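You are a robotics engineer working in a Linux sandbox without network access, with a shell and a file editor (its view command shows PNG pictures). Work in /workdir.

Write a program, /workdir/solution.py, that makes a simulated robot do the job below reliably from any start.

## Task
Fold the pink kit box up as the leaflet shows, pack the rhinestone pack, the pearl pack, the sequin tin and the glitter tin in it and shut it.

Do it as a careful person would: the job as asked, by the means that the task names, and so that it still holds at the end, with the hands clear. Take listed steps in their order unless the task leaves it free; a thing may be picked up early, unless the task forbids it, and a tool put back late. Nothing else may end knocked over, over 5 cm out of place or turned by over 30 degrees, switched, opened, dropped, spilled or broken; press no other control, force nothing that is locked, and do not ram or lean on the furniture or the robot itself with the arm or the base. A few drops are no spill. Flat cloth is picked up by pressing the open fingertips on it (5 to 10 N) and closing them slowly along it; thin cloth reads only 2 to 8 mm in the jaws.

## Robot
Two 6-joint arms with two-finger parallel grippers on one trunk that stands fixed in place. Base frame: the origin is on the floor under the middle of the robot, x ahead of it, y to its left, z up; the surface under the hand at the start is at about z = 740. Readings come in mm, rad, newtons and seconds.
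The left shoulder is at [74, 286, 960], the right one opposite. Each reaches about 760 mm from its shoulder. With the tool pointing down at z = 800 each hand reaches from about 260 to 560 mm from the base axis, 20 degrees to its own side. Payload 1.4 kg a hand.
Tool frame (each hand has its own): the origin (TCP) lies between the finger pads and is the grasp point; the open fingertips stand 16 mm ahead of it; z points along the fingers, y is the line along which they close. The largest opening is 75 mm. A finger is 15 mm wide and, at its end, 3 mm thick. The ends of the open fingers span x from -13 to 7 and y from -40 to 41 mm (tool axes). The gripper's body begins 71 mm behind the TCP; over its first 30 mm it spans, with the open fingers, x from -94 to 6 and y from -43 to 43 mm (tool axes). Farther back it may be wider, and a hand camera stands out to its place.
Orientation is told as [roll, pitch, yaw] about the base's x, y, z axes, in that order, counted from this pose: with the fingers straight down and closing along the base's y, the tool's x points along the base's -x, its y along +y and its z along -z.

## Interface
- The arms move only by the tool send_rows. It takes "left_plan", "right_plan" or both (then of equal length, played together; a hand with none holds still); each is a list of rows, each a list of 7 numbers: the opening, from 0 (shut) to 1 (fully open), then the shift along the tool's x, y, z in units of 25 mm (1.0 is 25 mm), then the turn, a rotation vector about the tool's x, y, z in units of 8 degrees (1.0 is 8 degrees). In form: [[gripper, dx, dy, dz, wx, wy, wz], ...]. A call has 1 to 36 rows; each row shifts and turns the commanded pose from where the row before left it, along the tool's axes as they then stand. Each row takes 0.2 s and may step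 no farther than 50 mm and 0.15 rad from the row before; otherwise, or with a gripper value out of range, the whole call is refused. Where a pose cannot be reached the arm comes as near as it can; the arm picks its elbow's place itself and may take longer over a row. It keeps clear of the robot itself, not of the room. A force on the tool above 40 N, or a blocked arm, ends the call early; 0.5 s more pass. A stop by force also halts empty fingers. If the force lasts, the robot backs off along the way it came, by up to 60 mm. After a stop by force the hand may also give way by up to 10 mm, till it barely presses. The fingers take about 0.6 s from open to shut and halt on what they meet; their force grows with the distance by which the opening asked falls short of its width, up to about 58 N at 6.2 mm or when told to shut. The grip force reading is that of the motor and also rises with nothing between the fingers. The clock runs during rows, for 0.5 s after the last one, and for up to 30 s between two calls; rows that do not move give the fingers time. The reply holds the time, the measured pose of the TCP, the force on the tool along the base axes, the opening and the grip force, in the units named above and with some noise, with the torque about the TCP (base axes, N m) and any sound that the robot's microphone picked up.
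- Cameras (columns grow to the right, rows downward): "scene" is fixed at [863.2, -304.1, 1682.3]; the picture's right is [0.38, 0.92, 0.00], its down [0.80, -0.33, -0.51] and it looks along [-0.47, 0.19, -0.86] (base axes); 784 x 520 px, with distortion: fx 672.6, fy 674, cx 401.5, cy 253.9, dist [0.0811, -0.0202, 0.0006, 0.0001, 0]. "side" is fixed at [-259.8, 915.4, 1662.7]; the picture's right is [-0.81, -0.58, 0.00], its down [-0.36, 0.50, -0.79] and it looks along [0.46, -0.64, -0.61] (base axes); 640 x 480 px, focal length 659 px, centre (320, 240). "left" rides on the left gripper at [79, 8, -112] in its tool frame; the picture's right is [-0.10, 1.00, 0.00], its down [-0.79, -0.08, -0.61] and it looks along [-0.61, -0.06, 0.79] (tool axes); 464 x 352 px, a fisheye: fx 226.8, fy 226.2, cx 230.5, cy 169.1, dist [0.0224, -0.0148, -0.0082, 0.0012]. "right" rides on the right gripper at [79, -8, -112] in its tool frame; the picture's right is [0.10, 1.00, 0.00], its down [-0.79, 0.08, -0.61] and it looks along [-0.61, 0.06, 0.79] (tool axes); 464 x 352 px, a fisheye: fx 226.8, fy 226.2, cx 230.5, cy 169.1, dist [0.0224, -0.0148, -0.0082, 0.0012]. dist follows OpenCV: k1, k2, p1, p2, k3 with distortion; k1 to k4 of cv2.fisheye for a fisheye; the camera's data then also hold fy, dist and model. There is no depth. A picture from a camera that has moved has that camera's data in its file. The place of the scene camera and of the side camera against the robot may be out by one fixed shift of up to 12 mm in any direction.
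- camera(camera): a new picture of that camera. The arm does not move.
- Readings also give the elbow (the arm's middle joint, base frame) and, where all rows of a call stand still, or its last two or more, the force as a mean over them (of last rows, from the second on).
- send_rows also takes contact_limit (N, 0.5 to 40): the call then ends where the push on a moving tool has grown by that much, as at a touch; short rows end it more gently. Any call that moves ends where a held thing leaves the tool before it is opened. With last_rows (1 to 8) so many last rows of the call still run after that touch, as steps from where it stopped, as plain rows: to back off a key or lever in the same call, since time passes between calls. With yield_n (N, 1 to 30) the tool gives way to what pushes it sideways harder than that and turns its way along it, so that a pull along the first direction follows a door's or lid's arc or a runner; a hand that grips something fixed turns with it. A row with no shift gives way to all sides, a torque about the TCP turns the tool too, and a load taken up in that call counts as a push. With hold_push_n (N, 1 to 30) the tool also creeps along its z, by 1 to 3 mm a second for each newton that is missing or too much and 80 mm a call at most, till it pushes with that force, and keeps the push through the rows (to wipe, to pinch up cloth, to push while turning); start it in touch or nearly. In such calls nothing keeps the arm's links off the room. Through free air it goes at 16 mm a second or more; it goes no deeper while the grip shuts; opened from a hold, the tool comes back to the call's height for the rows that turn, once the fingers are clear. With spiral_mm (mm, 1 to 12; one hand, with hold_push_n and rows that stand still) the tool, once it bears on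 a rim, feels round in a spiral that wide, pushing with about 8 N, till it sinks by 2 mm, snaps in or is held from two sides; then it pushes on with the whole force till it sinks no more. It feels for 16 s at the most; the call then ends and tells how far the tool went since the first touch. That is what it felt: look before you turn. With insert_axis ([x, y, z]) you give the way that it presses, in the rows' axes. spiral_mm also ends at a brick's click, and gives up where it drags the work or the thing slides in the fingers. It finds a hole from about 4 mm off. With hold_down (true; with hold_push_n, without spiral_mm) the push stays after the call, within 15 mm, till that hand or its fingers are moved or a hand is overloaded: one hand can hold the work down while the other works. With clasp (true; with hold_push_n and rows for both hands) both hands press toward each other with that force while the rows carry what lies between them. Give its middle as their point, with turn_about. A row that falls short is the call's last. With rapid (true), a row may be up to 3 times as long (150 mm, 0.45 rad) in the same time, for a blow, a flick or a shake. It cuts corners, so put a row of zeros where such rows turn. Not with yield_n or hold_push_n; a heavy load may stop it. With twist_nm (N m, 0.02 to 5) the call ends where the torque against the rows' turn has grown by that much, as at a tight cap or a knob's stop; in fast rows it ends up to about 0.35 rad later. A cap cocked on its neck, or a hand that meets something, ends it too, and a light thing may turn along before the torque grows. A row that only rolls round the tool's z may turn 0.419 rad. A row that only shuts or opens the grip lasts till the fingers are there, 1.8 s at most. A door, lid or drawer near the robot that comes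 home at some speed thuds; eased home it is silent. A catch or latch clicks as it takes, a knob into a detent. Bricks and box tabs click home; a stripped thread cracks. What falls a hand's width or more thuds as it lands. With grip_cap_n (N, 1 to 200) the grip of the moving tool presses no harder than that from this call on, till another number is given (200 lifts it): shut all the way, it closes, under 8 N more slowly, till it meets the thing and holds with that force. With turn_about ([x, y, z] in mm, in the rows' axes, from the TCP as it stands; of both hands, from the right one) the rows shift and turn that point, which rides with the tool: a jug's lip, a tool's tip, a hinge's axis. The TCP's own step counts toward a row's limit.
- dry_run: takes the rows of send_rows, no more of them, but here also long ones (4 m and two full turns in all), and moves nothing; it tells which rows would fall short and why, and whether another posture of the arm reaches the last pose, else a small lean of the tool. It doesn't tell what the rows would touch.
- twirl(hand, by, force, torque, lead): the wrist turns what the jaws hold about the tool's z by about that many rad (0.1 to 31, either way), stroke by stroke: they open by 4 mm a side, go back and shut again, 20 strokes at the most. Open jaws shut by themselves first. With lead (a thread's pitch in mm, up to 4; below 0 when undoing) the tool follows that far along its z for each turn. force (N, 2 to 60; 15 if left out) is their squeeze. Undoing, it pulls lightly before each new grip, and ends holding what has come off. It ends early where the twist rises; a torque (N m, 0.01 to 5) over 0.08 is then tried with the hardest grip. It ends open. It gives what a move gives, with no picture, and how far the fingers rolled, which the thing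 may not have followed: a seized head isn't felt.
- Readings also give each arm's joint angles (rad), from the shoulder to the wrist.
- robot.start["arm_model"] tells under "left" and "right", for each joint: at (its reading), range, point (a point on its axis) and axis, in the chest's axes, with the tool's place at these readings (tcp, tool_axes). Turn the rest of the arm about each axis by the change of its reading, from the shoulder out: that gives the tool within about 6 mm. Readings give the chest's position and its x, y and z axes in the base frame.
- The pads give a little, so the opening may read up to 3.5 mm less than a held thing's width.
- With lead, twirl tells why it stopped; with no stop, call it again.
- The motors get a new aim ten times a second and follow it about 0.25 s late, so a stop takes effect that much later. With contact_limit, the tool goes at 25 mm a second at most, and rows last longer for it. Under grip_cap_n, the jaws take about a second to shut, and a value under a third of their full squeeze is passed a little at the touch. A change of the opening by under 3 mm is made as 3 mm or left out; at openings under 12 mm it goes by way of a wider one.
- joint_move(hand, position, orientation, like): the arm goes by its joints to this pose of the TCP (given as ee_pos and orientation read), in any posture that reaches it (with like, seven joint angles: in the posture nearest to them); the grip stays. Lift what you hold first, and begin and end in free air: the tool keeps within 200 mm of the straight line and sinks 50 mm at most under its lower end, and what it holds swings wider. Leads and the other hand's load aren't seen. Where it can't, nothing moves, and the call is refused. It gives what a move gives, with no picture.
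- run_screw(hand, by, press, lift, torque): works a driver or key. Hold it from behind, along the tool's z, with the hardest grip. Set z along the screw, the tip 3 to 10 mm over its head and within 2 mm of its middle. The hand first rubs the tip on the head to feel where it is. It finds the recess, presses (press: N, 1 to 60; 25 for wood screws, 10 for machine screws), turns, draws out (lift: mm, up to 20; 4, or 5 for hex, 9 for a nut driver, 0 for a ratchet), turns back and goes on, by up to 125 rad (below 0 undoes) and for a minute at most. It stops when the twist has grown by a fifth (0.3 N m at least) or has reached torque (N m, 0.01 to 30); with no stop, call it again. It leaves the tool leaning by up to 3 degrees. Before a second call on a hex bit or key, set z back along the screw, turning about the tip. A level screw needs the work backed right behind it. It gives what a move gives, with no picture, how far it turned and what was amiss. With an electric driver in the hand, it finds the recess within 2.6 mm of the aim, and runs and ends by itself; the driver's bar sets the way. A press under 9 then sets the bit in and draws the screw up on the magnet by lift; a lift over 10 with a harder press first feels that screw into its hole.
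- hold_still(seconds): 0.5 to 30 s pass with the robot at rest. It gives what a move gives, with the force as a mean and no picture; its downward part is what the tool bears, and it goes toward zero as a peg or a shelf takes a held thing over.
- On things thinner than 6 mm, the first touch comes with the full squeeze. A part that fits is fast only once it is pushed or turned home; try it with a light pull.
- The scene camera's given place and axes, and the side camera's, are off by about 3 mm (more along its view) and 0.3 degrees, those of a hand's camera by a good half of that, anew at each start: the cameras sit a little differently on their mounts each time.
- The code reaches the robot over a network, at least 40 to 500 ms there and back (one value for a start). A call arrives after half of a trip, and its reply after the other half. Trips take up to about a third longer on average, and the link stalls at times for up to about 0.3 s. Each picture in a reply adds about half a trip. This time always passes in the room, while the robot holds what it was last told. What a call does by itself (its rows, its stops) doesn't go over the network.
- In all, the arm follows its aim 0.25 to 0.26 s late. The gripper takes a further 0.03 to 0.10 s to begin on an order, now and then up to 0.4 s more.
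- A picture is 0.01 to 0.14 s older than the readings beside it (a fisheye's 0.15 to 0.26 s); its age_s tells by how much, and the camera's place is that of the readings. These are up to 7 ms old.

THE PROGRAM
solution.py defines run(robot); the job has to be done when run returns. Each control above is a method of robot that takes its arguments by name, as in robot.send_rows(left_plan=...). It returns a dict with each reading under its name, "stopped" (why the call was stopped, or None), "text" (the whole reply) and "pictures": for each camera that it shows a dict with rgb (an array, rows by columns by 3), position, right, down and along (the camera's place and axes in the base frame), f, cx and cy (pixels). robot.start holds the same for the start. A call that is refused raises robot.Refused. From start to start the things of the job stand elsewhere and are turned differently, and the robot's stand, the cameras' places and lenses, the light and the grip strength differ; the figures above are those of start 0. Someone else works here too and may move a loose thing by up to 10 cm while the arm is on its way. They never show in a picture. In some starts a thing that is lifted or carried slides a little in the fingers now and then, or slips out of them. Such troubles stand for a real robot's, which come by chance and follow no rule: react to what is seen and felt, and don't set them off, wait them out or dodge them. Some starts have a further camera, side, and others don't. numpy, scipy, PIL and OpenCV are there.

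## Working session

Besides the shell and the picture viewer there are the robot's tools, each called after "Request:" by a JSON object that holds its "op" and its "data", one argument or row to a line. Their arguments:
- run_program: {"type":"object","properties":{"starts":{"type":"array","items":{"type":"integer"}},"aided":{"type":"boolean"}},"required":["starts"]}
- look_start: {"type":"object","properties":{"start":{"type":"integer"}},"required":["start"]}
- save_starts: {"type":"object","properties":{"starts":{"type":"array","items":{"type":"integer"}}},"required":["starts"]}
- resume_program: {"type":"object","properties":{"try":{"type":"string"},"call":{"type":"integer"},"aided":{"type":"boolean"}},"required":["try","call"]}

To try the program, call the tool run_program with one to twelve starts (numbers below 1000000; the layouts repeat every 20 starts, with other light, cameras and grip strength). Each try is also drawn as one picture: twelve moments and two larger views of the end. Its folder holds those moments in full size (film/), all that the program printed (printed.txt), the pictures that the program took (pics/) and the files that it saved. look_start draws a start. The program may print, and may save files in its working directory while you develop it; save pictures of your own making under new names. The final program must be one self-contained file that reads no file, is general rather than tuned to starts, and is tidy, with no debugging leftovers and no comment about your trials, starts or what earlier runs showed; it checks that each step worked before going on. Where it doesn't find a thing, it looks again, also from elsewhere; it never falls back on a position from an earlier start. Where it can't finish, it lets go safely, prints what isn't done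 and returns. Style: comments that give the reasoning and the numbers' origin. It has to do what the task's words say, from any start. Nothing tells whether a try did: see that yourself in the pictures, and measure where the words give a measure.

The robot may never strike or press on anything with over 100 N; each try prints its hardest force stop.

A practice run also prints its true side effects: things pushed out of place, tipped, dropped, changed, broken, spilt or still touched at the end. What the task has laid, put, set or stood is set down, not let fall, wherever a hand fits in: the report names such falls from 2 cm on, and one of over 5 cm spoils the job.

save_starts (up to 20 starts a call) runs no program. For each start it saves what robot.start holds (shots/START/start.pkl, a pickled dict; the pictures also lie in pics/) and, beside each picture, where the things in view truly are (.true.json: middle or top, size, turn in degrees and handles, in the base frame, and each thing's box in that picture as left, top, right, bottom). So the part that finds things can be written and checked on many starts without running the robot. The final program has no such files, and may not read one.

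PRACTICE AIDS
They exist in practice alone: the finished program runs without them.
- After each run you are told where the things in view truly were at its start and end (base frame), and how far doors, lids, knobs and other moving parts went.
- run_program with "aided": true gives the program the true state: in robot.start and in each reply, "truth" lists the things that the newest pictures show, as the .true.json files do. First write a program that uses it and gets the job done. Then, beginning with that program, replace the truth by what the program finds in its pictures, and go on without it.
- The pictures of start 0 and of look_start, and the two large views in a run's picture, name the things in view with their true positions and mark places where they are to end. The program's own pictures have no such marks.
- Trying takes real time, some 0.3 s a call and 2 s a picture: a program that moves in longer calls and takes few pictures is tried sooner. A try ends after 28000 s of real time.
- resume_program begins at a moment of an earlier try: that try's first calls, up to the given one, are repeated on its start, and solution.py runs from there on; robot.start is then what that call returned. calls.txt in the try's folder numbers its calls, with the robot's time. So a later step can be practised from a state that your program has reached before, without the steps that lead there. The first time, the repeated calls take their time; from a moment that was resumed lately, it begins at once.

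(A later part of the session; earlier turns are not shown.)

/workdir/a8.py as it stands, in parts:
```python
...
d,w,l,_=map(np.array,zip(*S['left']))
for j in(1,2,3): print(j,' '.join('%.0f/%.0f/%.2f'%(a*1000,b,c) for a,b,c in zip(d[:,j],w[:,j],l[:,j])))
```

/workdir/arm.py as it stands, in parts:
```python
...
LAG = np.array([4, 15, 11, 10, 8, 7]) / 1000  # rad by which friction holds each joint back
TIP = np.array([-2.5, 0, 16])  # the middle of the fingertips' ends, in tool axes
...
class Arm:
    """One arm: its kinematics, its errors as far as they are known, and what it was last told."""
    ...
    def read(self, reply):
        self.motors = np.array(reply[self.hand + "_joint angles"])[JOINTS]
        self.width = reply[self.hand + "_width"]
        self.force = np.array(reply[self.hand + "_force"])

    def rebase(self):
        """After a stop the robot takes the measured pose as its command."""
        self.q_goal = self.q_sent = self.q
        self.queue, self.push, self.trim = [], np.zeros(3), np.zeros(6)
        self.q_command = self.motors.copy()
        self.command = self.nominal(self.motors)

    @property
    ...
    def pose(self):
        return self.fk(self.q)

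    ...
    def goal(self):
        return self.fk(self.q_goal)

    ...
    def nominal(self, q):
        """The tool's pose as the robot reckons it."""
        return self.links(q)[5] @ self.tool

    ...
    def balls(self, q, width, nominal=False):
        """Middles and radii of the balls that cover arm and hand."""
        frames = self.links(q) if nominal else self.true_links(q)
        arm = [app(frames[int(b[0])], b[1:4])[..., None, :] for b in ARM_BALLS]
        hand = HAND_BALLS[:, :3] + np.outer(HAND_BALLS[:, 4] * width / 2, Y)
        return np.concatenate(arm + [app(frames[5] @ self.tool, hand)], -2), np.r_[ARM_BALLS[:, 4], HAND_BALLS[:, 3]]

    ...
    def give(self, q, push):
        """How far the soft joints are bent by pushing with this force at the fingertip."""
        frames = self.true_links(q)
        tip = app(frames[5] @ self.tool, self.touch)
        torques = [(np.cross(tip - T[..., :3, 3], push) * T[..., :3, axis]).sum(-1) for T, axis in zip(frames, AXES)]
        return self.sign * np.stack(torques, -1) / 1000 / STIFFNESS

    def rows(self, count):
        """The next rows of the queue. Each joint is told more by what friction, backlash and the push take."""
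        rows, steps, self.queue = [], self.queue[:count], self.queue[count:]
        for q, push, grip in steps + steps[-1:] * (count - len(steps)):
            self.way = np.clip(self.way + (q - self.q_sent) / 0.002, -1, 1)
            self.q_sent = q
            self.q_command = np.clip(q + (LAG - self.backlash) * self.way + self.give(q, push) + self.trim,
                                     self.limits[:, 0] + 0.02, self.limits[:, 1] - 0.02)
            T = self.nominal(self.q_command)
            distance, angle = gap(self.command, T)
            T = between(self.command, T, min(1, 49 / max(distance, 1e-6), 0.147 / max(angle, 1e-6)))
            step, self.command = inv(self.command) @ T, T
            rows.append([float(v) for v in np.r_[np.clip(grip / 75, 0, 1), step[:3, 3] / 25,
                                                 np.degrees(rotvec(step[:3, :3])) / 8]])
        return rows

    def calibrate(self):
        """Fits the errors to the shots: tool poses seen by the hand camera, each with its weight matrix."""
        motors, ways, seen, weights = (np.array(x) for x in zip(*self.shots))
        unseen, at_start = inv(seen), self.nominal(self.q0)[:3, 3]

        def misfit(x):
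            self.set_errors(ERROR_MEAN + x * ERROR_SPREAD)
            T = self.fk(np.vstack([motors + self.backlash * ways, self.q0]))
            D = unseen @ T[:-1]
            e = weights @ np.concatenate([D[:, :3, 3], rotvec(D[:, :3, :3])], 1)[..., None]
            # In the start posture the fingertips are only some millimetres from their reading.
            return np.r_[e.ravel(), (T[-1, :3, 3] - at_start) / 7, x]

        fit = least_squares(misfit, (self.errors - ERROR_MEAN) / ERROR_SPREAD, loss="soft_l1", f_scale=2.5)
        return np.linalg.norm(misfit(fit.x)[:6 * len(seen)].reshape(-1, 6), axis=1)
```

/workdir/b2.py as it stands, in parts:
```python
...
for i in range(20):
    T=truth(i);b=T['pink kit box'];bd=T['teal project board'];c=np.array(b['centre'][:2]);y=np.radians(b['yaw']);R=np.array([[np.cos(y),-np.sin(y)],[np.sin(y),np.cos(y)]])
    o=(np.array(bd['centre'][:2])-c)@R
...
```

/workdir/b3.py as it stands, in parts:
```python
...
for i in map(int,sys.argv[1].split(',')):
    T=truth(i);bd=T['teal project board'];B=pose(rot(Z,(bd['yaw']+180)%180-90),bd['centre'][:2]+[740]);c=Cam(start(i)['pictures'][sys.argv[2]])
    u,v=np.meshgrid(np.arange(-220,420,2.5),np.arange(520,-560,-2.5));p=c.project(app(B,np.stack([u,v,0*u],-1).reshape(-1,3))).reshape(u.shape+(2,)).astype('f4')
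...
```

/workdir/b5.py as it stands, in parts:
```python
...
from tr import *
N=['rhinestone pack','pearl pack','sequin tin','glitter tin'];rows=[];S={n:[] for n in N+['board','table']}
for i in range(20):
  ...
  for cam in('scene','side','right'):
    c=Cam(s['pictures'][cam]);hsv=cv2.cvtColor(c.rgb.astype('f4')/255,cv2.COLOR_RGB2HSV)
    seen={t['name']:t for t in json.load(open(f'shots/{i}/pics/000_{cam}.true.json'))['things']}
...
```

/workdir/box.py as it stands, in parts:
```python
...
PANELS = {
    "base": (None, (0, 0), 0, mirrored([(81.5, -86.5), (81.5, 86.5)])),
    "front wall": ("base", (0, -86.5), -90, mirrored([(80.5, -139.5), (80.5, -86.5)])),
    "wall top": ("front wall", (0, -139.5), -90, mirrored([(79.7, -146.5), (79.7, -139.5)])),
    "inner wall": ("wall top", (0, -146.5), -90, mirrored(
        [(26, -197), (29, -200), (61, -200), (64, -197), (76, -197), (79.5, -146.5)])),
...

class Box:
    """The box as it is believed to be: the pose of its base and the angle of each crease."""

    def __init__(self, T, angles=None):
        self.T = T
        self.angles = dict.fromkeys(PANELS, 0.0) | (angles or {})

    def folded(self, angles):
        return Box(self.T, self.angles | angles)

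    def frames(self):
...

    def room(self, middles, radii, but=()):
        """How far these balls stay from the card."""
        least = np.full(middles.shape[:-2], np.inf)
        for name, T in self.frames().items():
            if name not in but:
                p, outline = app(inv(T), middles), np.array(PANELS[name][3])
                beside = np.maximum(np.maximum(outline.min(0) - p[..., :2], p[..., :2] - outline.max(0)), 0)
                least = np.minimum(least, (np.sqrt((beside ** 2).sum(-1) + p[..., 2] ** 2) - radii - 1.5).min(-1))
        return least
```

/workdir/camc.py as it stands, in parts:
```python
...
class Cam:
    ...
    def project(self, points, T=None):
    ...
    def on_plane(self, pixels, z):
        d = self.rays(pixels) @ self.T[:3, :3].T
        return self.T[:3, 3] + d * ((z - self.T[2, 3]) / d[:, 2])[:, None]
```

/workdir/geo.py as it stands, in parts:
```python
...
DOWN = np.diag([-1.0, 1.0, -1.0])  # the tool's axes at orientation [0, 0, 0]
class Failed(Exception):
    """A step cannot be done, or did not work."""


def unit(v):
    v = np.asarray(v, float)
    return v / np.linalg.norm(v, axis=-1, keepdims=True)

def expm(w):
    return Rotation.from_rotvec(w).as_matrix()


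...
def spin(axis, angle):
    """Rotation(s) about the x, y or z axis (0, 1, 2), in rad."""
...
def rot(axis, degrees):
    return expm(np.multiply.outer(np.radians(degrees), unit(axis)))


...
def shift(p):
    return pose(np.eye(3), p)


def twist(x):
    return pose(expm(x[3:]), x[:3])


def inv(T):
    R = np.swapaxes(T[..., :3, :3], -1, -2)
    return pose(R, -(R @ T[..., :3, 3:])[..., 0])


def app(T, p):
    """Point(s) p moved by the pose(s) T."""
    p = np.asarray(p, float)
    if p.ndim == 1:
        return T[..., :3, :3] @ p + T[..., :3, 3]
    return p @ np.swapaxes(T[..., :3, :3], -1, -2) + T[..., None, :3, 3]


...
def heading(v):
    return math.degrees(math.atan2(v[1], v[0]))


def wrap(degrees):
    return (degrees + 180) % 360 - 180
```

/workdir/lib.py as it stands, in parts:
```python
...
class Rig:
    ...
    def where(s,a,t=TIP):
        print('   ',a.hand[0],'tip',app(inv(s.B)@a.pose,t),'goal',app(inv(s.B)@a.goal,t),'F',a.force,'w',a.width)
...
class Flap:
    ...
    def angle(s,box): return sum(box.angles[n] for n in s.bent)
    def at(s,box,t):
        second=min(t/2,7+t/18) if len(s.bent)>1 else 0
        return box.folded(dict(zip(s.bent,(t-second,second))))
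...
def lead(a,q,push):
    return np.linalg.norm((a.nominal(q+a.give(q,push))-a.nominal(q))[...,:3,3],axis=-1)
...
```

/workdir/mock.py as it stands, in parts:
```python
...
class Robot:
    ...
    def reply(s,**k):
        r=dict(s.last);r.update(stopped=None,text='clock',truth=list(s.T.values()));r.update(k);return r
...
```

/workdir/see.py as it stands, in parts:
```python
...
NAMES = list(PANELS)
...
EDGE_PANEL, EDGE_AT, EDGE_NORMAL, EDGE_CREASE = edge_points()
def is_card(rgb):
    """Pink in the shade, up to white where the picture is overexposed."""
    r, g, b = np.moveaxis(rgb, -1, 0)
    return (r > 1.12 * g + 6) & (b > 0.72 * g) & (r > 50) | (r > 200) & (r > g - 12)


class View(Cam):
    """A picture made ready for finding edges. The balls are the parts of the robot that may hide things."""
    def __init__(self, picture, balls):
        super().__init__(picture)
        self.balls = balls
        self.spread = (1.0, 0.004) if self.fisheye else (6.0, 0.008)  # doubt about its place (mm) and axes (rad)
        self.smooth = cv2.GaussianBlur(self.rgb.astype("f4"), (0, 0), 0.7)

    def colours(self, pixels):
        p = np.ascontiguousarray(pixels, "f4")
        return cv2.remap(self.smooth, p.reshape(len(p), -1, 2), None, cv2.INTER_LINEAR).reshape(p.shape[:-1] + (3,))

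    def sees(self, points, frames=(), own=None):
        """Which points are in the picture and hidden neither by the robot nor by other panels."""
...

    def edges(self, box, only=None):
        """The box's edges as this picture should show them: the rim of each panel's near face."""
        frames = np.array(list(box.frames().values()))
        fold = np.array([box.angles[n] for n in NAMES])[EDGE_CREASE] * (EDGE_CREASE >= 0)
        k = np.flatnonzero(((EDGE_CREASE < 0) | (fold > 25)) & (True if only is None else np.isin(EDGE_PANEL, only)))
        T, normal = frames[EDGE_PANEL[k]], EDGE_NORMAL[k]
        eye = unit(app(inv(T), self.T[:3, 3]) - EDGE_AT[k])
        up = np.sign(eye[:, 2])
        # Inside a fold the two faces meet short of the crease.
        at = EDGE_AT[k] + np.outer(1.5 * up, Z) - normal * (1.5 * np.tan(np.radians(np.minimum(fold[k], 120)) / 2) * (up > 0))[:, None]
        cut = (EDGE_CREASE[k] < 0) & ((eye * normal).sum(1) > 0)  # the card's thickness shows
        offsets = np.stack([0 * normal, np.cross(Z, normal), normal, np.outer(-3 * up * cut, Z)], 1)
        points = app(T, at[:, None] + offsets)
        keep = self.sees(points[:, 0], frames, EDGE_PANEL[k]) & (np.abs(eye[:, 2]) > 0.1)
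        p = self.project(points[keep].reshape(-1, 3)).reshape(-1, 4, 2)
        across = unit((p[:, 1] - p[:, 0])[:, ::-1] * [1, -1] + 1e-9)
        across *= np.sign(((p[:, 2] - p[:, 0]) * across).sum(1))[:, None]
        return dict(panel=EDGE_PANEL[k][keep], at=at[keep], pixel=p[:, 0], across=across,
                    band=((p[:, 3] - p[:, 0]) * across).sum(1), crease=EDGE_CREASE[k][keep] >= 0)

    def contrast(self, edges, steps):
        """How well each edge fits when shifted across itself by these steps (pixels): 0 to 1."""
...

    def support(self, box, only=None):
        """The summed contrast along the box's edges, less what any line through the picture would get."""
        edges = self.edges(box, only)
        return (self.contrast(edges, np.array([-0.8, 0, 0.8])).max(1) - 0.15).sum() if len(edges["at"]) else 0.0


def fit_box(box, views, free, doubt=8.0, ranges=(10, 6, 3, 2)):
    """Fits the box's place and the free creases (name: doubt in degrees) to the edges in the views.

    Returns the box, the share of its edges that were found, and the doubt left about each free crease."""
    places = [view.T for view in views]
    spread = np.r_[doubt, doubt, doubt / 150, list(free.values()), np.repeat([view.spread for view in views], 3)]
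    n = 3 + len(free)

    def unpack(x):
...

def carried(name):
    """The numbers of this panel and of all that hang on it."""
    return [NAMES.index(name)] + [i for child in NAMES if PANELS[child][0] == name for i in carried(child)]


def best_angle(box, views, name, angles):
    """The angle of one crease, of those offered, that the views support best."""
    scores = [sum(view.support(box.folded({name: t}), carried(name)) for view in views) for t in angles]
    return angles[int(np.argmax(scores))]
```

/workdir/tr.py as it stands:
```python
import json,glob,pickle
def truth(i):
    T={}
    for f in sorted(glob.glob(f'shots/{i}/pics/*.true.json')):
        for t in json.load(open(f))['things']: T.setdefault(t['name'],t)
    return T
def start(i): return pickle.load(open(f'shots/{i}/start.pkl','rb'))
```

View /workdir/v/a.png

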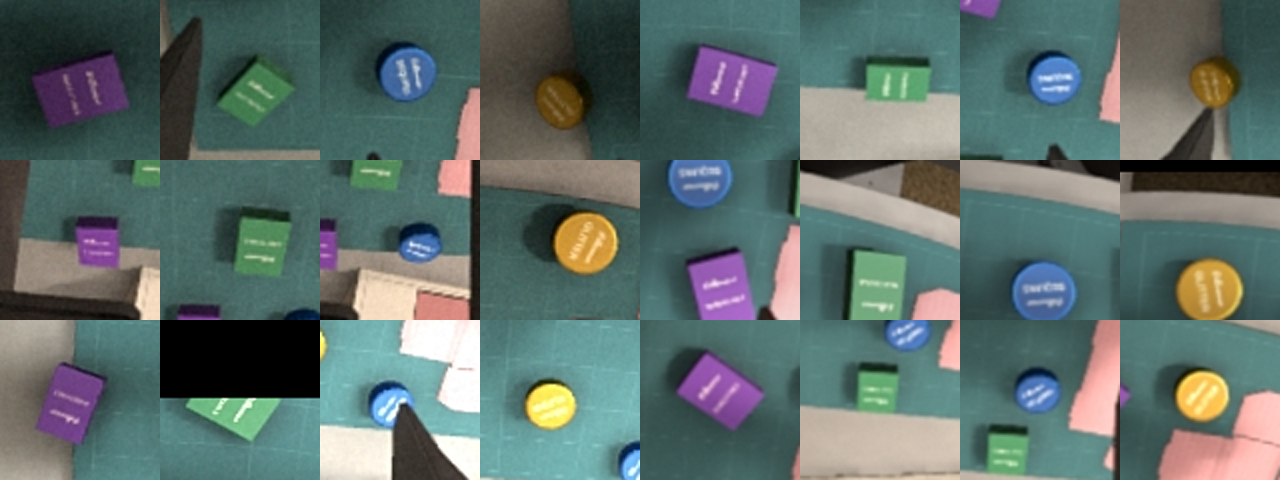

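```bash
mkdir -p /workdir/src && cd /workdir && cat > src/00_head.py <<'E'
"""Folds the pink kit box, packs the two packs and the two tins in it and shuts it.

The program keeps a model of the box (its place and the angle of every crease) and fits it to the
pictures after every step. The flat blank also serves as the target on which the cameras and both
arms are calibrated. Folded card springs back, so flaps are bent well past their place and held
there; only the lid's flap is left springy, since its push on the front wall keeps the lid shut.
Lengths are in mm, forces in N, and angles in degrees unless they belong to joints.
"""
import itertools
import math

import cv2
import numpy as np
from scipy.optimize import least_squares
from scipy.spatial.transform import Rotation

E
python3 - <<'E'
g=open('geo.py').read()
g=g.replace('''def wrap(degrees):
    return (degrees + 180) % 360 - 180
''','''def wrap(degrees):
    return (degrees + 180) % 360 - 180


def polar(radius, degrees):
    return radius * np.array([math.cos(math.radians(degrees)), math.sin(math.radians(degrees))])


def grid(*axes):
    """All combinations of these values, one flat array for each axis."""
    return [g.ravel() for g in np.meshgrid(*axes, indexing="ij")]


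def lean(x_heading, toward=0, by=0):
    """Tool axes: x points to x_heading, then the fingers are leaned so that they point toward that heading."""
    x_heading, toward, by = np.radians(np.broadcast_arrays(x_heading, toward, by))
    return spin(2, toward) @ spin(1, -by) @ spin(2, x_heading - toward + math.pi) @ DOWN


def hinged(F, degrees):
    """The motion that folds about the crease F by this angle."""
    return F @ pose(spin(1, -math.radians(degrees)), np.zeros(3)) @ inv(F)


def apart(middles, radii, other_middles, other_radii):
    """The least distance between two sets of balls."""
    squares = ((middles ** 2).sum(-1)[..., :, None] + (other_middles ** 2).sum(-1)[..., None, :]
               - 2 * middles @ np.swapaxes(other_middles, -1, -2))
    return (np.sqrt(np.maximum(squares, 0)) - radii[:, None] - other_radii).min((-1, -2))
''')
g=g.replace('''    """A step cannot be done, or did not work."""
''','''    """A step cannot be done, or did not work."""


class Stopped(Failed):
    """The robot ended a move early."""
''')
open('src/01_geo.py','w').write(g)
a=open('arm.py').read()
a=a.replace('''        self.force = np.array(reply[self.hand + "_force"])
''','''        self.squeeze = reply[self.hand + "_grasp_force"]
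''')
a=a.replace('''        self.q_goal = self.q_sent = self.q
        self.queue, self.push, self.trim = [], np.zeros(3), np.zeros(6)
        self.q_command = self.motors.copy()
        self.command = self.nominal(self.motors)
''','''        self.sent = self.q, np.zeros(3), self.width if self.grip else 0.0
        self.command = self.nominal(self.motors)
        self.cancel()

    def cancel(self):
        """Forgets the rows that were queued but not sent."""
        self.queue = []
        self.q_goal, self.push, self.grip = self.sent
''')
a=a.replace('''            self.way = np.clip(self.way + (q - self.q_sent) / 0.002, -1, 1)
            self.q_sent = q
            self.q_command = np.clip(q + (LAG - self.backlash) * self.way + self.give(q, push) + self.trim,
                                     self.limits[:, 0] + 0.02, self.limits[:, 1] - 0.02)
            T = self.nominal(self.q_command)
''','''            self.way = np.clip(self.way + (q - self.sent[0]) / 0.002, -1, 1)
            self.sent = q, push, grip
            T = self.nominal(np.clip(q + (LAG - self.backlash) * self.way + self.give(q, push),
                                     self.limits[:, 0] + 0.02, self.limits[:, 1] - 0.02))
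''')
a=a.replace('''    def rows(self, count):''','''    def lead(self, q, push):
        """How far the commanded pose has to run ahead of the hand to make this push."""
        return np.linalg.norm((self.nominal(q + self.give(q, push)) - self.nominal(q))[..., :3, 3], axis=-1)

    def lag(self):
        """By how much the fingertips have stayed behind their goal."""
        return app(self.pose, TIP) - app(self.goal, TIP)

    def rows(self, count):''')
a=a.replace('''        return np.linalg.norm(misfit(fit.x)[:6 * len(seen)].reshape(-1, 6), axis=1)
''','''        left_over = np.linalg.norm(misfit(fit.x)[:6 * len(seen)].reshape(-1, 6), axis=1)
        if len(seen) > 4 and left_over.max() > 15:  # that picture was misread
            del self.shots[left_over.argmax()]
            self.calibrate()
''')
open('src/02_arm.py','w').write(a+'\n')
open('src/03_cam.py','w').write(open('camc.py').read())
b=open('box.py').read()
b=b.replace('''    def room(self, middles, radii, but=()):''','''    def outlines(self):
        """The corners of each panel."""
        return {name: app(T, np.pad(PANELS[name][3], ((0, 0), (0, 1)))) for name, T in self.frames().items()}

    def room(self, middles, radii, but=()):''')
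b=b.replace('''

class Box:''','''

def carried(name):
    """This panel and all that hang on it."""
    return [name] + [n for child in PANELS if PANELS[child][0] == name for n in carried(child)]


class Box:''')
open('src/04_box.py','w').write(b)
s=open('see.py').read()
s=s[:s.index('def fit_box')]
s=s.replace('''        self.spread = (1.0, 0.004) if self.fisheye else (6.0, 0.008)  # doubt about its place (mm) and axes (rad)
''','''        self.given = self.T  # its pose before any fit
        self.doubt = (7.0, 0.006)  # about that pose: mm and rad
''')
s=s.replace('''    def edges(self, box, only=None):''','''    def edges(self, box, only=NAMES):''')
s=s.replace('''(True if only is None else np.isin(EDGE_PANEL, only))''','''np.isin(EDGE_PANEL, [NAMES.index(n) for n in only])''')
s=s.replace('''    def support(self, box, only=None):''','''    def support(self, box, only):''')
s=s.replace('''        points = app(T, at[:, None] + offsets)
''','''        points = app(T, at[:, None] + offsets)
''')
s=s.replace('''        return dict(panel=EDGE_PANEL[k][keep], at=at[keep], pixel''','''        return dict(panel=EDGE_PANEL[k][keep], at=at[keep], point=points[keep, 0], pixel''')
s+='''def fit_box(box, views, free, doubt, ranges, only=NAMES):
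    """Fits the box's place, the free creases and the views' poses to the edges of these panels.

    The edges are sought within the ranges (pixels), one after the other. Returns the box and the share
    of its edges that were found."""
    spread = np.r_[doubt, doubt, doubt / 150, [4.0] * len(free), np.repeat([view.doubt for view in views], 3)]
    n = 3 + len(free)

    def unpack(x):
        x = x * spread
        angles = {name: box.angles[name] + d for name, d in zip(free, x[3:n])}
        return (Box(box.T @ pose(spin(2, x[2]), [x[0], x[1], 0]), box.angles | angles),
                [view.given @ twist(d) for view, d in zip(views, x[n:].reshape(-1, 6))])

    def misfit(x):
        moved, eyes = unpack(x)
        frames = np.array(list(moved.frames().values()))
        pixels = [view.project(app(frames[e["panel"]], e["at"][:, None])[:, 0], eye) for view, eye, e in zip(views, eyes, found)]
        return np.concatenate([((p - e["pixel"]) * e["across"]).sum(1) for p, e in zip(pixels, found)])

    x = np.zeros(len(spread))
    for reach in ranges:
        moved, eyes = unpack(x)
        found, weights = [], []
        for view, eye in zip(views, eyes):
            view.T = eye
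            # The fixed cameras stand far off, so the same shift is fewer pixels in them.
            e, steps = view.edges(moved, only), np.arange(-reach - 0.5, reach + 0.6, 0.5) * (1 if view.fisheye else 0.7)
            if len(e["at"]):
                c = view.contrast(e, steps)
                i, k = np.argmax((c * (1 - 0.4 * (steps / steps[-1]) ** 2))[:, 1:-1], 1) + 1, np.arange(len(c))
                before, best, after = c[k, i - 1], c[k, i], c[k, i + 1]
                fine = np.clip(0.5 * (before - after) / np.minimum(before - 2 * best + after, -1e-4), -1, 1)
                e["pixel"] = e["pixel"] + (steps[i] + fine * (steps[1] - steps[0]))[:, None] * e["across"]
                weights.append(np.clip((best - 0.1) / 0.3, 0, 1) * np.where(e["crease"], 0.3, 1))
            found.append(e)
        if sum(w.sum() for w in weights) < 15:
            return box, 0.0
        weights, r = np.concatenate(weights), misfit(x)
        J = np.column_stack([(misfit(x + d) - r) / 0.01 for d in 0.01 * np.eye(len(x))])
        dx = np.zeros(len(x))
        for scale in np.geomspace(reach, max(0.7, reach / 4), 6):
            # Neighbouring points err alike, so each counts as if it were good to only 2.5 px.
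            w = weights / (1 + ((r + J @ dx) / scale) ** 2) ** 2 / 2.5 ** 2
            dx = -np.linalg.solve(J.T @ (w[:, None] * J) + np.eye(len(x)), J.T @ (w * r) + x)
        x = x + dx
    moved, eyes = unpack(x)
    for view, eye in zip(views, eyes):
        view.T = eye
    cuts = ~np.concatenate([e["crease"] for e in found])
    return moved, ((np.abs(misfit(x)) < 1.3) & (weights > 0.3))[cuts].sum() / max(cuts.sum(), 30)


def best_choice(box, views, choices):
    """The box folded in that one of these ways which the views support best."""
    panels = {n for name in choices[0] for n in carried(name)}
    return max((box.folded(choice) for choice in choices), key=lambda b: sum(view.support(b, panels) for view in views))


def any_angle(name):
    return [{name: angle} for angle in np.arange(0, 125, 2.0)]


def pose_weight(view, box, mount):
    """The matrix that turns an error in the tool's pose into the rms shift of the edges, in fifths of a pixel."""
    e = view.edges(box)
    J = np.column_stack([((view.project(e["point"], view.T @ inv(mount) @ twist(d) @ mount) - e["pixel"]) * e["across"]).sum(1) / d.max()
                         for d in np.diag([0.1] * 3 + [0.001] * 3)])
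    return np.linalg.cholesky(J.T @ J / len(J) + 1e-9 * np.eye(6)).T / 0.2


'''
open('src/05_see.py','w').write(s)
E
cat > src/06_find.py <<'E'
# ---------------------------------------------------------------- finding things

LEVEL = 750.5  # the middle of the card where it lies on the board: table 740, board 9, half of 3
BOARD = np.array([170, 440])  # half the board's sides


def hue_saturation_value(rgb):
    return np.moveaxis(cv2.cvtColor(rgb.astype("f4") / 255, cv2.COLOR_RGB2HSV), -1, 0)


def is_board(rgb):
    hue, saturation, _ = hue_saturation_value(rgb)
    return (np.abs(hue - 180) < 26) & (saturation > 0.15)


def search(views, outlines, evidence, around, reach, yaws, cell=4):
    """The level pose near a point at which these outlines best cover the evidence, with none round them."""
    rim = 6  # cells
    k = math.ceil((max(np.linalg.norm(p, axis=1).max() for p in outlines) * 1.2) / cell) + rim
    m = math.ceil(reach / cell)
    y, x = grid(*[cell * np.arange(-k - m, k + m + 1)] * 2)
    around = np.r_[around[:2], LEVEL]
    points, side = around + np.column_stack([x, y, 0 * x]), 2 * (k + m) + 1
    maps = [(evidence(view.colours(view.project(points).reshape(side, side, 2)))
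             * view.sees(points).reshape(side, side)).astype("f4") for view in views]
    best = -np.inf, None
    for yaw in yaws:
        score = 0
        for view, found in zip(views, maps):
            eye, shape = view.T[:3, 3] - around, np.zeros((2 * k + 1,) * 2, "f4")
            for p in (outline @ rot(Z, yaw).T for outline in outlines):
                p = eye + (p - eye) * (eye[2] / np.maximum(eye[2] - p[:, 2:], 20))  # as it shows on the plane
                cv2.fillPoly(shape, [np.int32((p[:, :2] / cell + k) * 16)], 1.0, shift=4)
            ring = cv2.dilate(shape, np.ones((2 * rim + 1,) * 2)) - shape
            score = score + cv2.matchTemplate(found, shape / shape.sum() - ring / ring.sum(), cv2.TM_CCORR)
        if score.max() > best[0]:
            j, i = np.unravel_index(score.argmax(), score.shape)
            best = score.max(), pose(rot(Z, yaw), around + cell * np.array([i - m, j - m, 0]))
    return best[1]


def search_box(views, box, reach, turn):
    """The box, folded as it is believed to be, moved to where the views show card of that shape."""
    outlines = list(Box(np.eye(4), box.angles).outlines().values())
    yaws = heading(box.T[:3, 0]) + np.arange(-turn, turn + 1, 3)
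    return Box(search(views, outlines, lambda rgb: is_card(rgb) - 1.0 * is_board(rgb), box.T[:3, 3], reach, yaws), box.angles)


def search_board(views, box):
    """The pose of the board under the blank, with its axes running like the blank's."""
    outline = np.array([[-1, -1, 0], [1, -1, 0], [1, 1, 0], [-1, 1, 0]]) * np.r_[BOARD, 0]
    T = box.T
    for reach, turns, cell in ((200, np.arange(-30, 31, 2), 6), (12, np.arange(-2, 2.1, 0.5), 2.5)):
        T = search(views, [outline], lambda rgb: 2.0 * is_board(rgb) + is_card(rgb) - 1, T[:3, 3], reach,
                   heading(T[:3, 0]) + turns, cell)
    return T


class Thing:
    """A pack or a tin, 18 mm high. T is the pose of its middle; once it is packed it rides with the box."""

    WAYS = np.array([polar(1, angle) for angle in range(0, 360, 15)])

    def __init__(self, name, half, hues, least_saturation):
        self.name, self.half, self.hues, self.least_saturation = name, np.array(half), hues, least_saturation
        self.round = half[0] == half[1]
        self.rim = self.half * (self.WAYS if self.round else self.WAYS / np.abs(self.WAYS).max(1, keepdims=True))
        self.corners = np.array([[x, y, z] for x, y in self.rim for z in (-9, 9)])
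        self.T = self.in_box = None

    def room(self, middles, radii):
        """How far these balls stay from it."""
        p = np.abs(app(inv(self.T), middles))
        beside = (np.hypot(p[..., 0], p[..., 1]) - self.half[0] if self.round
                  else np.linalg.norm(np.maximum(p[..., :2] - self.half, 0), axis=-1))
        return (np.hypot(np.maximum(beside, 0), np.maximum(p[..., 2] - 9, 0)) - radii).min(-1)

    def patch(self, view, board, level):
        """The patch of its colour and about its size, on or near the board: area, outline and place."""
        hue, saturation, value = hue_saturation_value(view.smooth)
        teal = hue[is_board(view.smooth)]
        # Green and blue lie next to the board's teal, which shifts with the light.
        other = np.abs(hue - (np.median(teal) if len(teal) > 3000 else 180)) > 19
        mask = (hue > self.hues[0]) & (hue < self.hues[1]) & other & (saturation > self.least_saturation) & (value > 0.08)
        mask = cv2.morphologyEx(np.uint8(mask), cv2.MORPH_OPEN, np.ones((2, 2)))
        mask = cv2.morphologyEx(mask, cv2.MORPH_CLOSE, np.ones((5, 5)))  # across the print
        patches = []
        for contour in cv2.findContours(mask, cv2.RETR_EXTERNAL, cv2.CHAIN_APPROX_NONE)[0]:
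            area, outline = cv2.contourArea(contour), contour[:, 0].astype(float)
            if area > 60:
                middle = view.on_plane(outline.mean(0), level)[0]
                expected = cv2.contourArea(cv2.convexHull(view.project(middle + self.corners).astype("f4")))
                if 0.3 * expected < area < 1.9 * expected and (np.abs(app(inv(board), middle)[:2]) < BOARD + [110, 190]).all():
                    patches.append((area, outline, middle))
        return max(patches, key=lambda patch: patch[0], default=None)

    def find(self, views, board, box, level=LEVEL + 6.5):
        """Fits its pose to its outline in these views. Returns whether any of them shows it."""
        sights = [(view, *patch) for view in views if (patch := self.patch(view, board, level))]
        if not sights:
            return False
        middle = max(sights, key=lambda sight: sight[1])[3]
        sights = [(view, (outline @ self.WAYS.T).max(0)) for view, _, outline, at in sights if np.linalg.norm(at - middle) < 45]

        def placed(x):
            return pose(expm([x[4], x[5], 0]) @ spin(2, x[3]), middle + x[:3])

        def misfit(x, shown):
            corners = app(placed(x), self.corners)
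            reaches = [(view.project(corners) @ self.WAYS.T).max(0) - reach for view, reach in sights]
            return np.r_[np.concatenate(reaches) * shown / 2, x[2] / 6, x[4:] / 0.15]

        def solve(x, shown):
            return least_squares(misfit, x, args=(shown,), loss="soft_l1", f_scale=0.7, x_scale=[5, 5, 5, 0.2, 0.2, 0.2], max_nfev=25)

        x = min((solve([0, 0, 0, yaw, 0, 0], 1) for yaw in ([0] if self.round else np.radians([0, 45, 90, 135]))), key=lambda fit: fit.cost).x
        corners, frames = app(placed(x), self.corners), list(box.frames().values())
        shown = [view.sees(corners, frames)[(view.project(corners) @ self.WAYS.T).argmax(0)] for view, _ in sights]
        self.T = placed(solve(x, 0.1 + 0.9 * np.concatenate(shown)).x)
        return True


def kit():
    return [Thing("rhinestone pack", (21, 30), (248, 322), 0.3),  # purple
            Thing("pearl pack", (21, 30), (85, 165), 0.25),  # green
            Thing("sequin tin", (22.5, 22.5), (200, 245), 0.42),  # blue
            Thing("glitter tin", (22.5, 22.5), (24, 64), 0.5)]  # gold


E
cat > t2.py <<'E'
import glob,sys,time
exec(''.join(open(f).read() for f in sorted(glob.glob('src/0[0-6]*.py'))))
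from tr import *
np.set_printoptions(precision=1,suppress=True,linewidth=200)
for i in range(20):
    t0=time.time();s=start(i);T=truth(i);arms=[Arm(s,h) for h in('left','right')];balls=[np.concatenate(x) for x in zip(*[a.balls(a.q,75) for a in arms])]
    out=[]
    for cams in(['scene','side'],['scene']):
        views=[View(s['pictures'][c],balls) for c in cams]
        box=search_box(views,Box(shift([400,100,LEVEL])),300,90);box,share=fit_box(box,views,[],30,(12,6,3,2));board=search_board(views,box)
        b=T['pink kit box'];B=pose(rot(Z,b['yaw']),b['centre'][:2]+[750.5]);M=B@inv(box.T);bd=T['teal project board']
        o=f"{box.T[:2,3]-B[:2,3]} {heading(box.T[:3,0])-b['yaw']:.1f} sh {share:.2f} bd {(M@board)[:2,3]-bd['centre'][:2]} "
        for t in kit():
            ok=t.find(views,board,box);e=(M@t.T)[:3,3]-T[t.name]['centre'] if ok and t.name in T else None
            o+=' --' if e is None else ' %.0f/%.0f'%(np.hypot(*e[:2]),e[2])+('' if t.round else '/%.0f'%((heading((M@t.T)[:3,0])-T[t.name]['yaw']+90)%180-90))
        out.append(o)
    print(i,' | '.join(out))
print(time.time()-t0)
E
python3 t2.py
```

```text
0 [-9.3  2.4] 0.1 sh 0.99 bd [ 2.3 -2.4]  2/-3/-5 2/-3/1 3/-2 859/3 | [-8.1  5.6] 0.0 sh 1.00 bd [ 2.5 -2.5]  2/-3/-1 2/-3/1 3/-2 5/1
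1 [  5.7 -10.1] 0.0 sh 0.99 bd [-0. -2.]  2/-2/0 3/-3/-1 2/-2 3/-1 | [  3.7 -10. ] 0.2 sh 0.99 bd [-2.5 -2. ]  2/-2/5 3/-1/-0 -- 2/-3
2 [8.3 4.2] -0.3 sh 0.99 bd [-0.  -0.5]  2/-3/-5 3/-5/0 4/-3 3/-5 | [8.5 5.2] -0.4 sh 0.98 bd [-3.5 -0.5]  -- 5/-1/6 3/-2 --
3 [  2.1 -10.7] -0.3 sh 0.91 bd [-2.5 -0. ]  1/-2/-3 2/-3/-0 1/-2 3/-5 | [  0.6 -14.5] -0.2 sh 0.83 bd [-8.5 10. ]  -- 2/-1/9 2/-3 4/1
4 [4.7 3.3] -0.1 sh 0.76 bd [-0. -0.]  2/-4/2 2/-4/2 1/-6 1/-4 | [3.9 5.7] -0.3 sh 0.82 bd [2.5 0. ]  3/-4/5 4/-2/-1 9/-1 4/-1
5 [-5.2  7.4] 0.5 sh 0.99 bd [ 0.  -0.5]  3/-3/-11 2/-5/-2 3/-3 5/-3 | [-4.2 10.7] 0.2 sh 0.99 bd [0.  0.5]  4/-1/-6 2/-2/-2 3/-3 5/-3
6 [-12.4  -0. ] 0.6 sh 0.99 bd [-2.5  1.5]  5/-3/12 4/-3/5 4/-3 3/-3 | [-15.   -1.1] 0.4 sh 0.99 bd [-1.   1.5]  5/-2/15 3/-3/-3 4/-2 3/-3
7 [ 6.3 -7.6] 0.1 sh 0.96 bd [2.5 0.5]  3/-2/-8 3/-2/-0 3/-3 8/-4 | [ 7.2 -4.4] -0.1 sh 0.98 bd [-0.   0.5]  4/-3/17 2/-2/-0 3/-3 8/-4
8 [-8.1  8.3] -0.1 sh 0.97 bd [-4.4  0.5]  3/-2/6 6/-2/12 13/-0 492/2 | [-10.2   8.6] -0.2 sh 0.99 bd [-1.8  0.5]  3/-2/4 6/-2/12 13/-0 491/2
9 [-8.7  5.4] -0.4 sh 0.98 bd [-1.   0.5]  1/-2/-21 4/-2/3 2/-2 699/51 | [-9.1  7. ] -0.7 sh 0.98 bd [-0.   0.5]  0/-2/-21 4/-2/-3 2/-2 4/-4
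10 [-8.1 -8.3] -0.0 sh 0.96 bd [-0.   0.5]  5/-6/10 3/-2/11 3/-3 3/-0 | [ -7.6 -10.3] -0.2 sh 0.98 bd [2.5 0.5]  2/-2/10 3/-2/11 3/-2 5/-4
11 [ 2.4 -8. ] -0.5 sh 0.99 bd [-1.  -3.5]  3/-4/-3 3/-1/5 1/-3 3/-4 | [-0.3 -8.7] -0.7 sh 0.98 bd [-2.6  6. ]  1/-2/-3 2/-1/5 3/-2 4/-4
12 [-5.8 -6.2] 0.3 sh 0.99 bd [ 0. -1.]  2/-4/-1 4/-6/-1 1/-4 3/-3 | [-1.1 -4.3] 0.2 sh 1.00 bd [ 0. -2.]  3/-3/-6 4/-2/-2 2/-2 3/-3
13 [-14.4  -1.1] -0.4 sh 0.98 bd [-0.   0.5]  5/-0/89 2/-4/3 2/-2 0/-3 | [-19.3   0.2] -0.5 sh 0.98 bd [-2.5  0.5]  29/3/-86 5/-2/3 1/-2 2/-4
14 [-7.  -6.2] -0.1 sh 0.99 bd [-1. -2.]  5/-1/-2 2/-1/1 11/5 845/-1 | [-3.8 -7.9] 0.0 sh 0.99 bd [-3.5 -2. ]  6/-1/1 2/-1/1 1/-2 846/-1
15 [-8.4  7.6] -0.0 sh 0.99 bd [-2.5  1.5]  19/2/72 -- 2/-3 426/-0 | [-7.3  6.4] 0.0 sh 0.99 bd [0.  1.5]  19/2/72 -- 2/-2 427/-0
16 [ -3.4 -11.4] 0.3 sh 1.00 bd [ 2.8 -5.4]  6/-5/61 2/-2/-2 2/-2 324/21 | [ -0.6 -13.7] 0.4 sh 0.99 bd [-4.8 -1.3]  11/-2/53 -- 1/-1 1/-3
17 [ -8.4 -10.2] 0.2 sh 0.99 bd [-1.   0.5]  5/-2/-77 -- 3/-3 423/4 | [ -9.3 -12.5] 0.4 sh 1.00 bd [-1. -3.]  7/-1/85 -- 3/-2 423/4
18 [-6.4 -4.5] 0.6 sh 0.99 bd [1.7 1.1]  5/-2/0 5/-2/3 7/-4 5/-2 | [-8.1 -4.8] 0.6 sh 0.99 bd [-3.3 -0.3]  5/-2/6 -- 7/-3 5/-4
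19 [-6.6 -4.7] -0.1 sh 0.99 bd [-2.5 -1. ]  6/-1/1 811/118/47 3/-2 4/-3 | [-8.6 -6.4] -0.0 sh 0.99 bd [-6. -1.]  -- 815/124/45 2/-2 --
5.689771890640259
```

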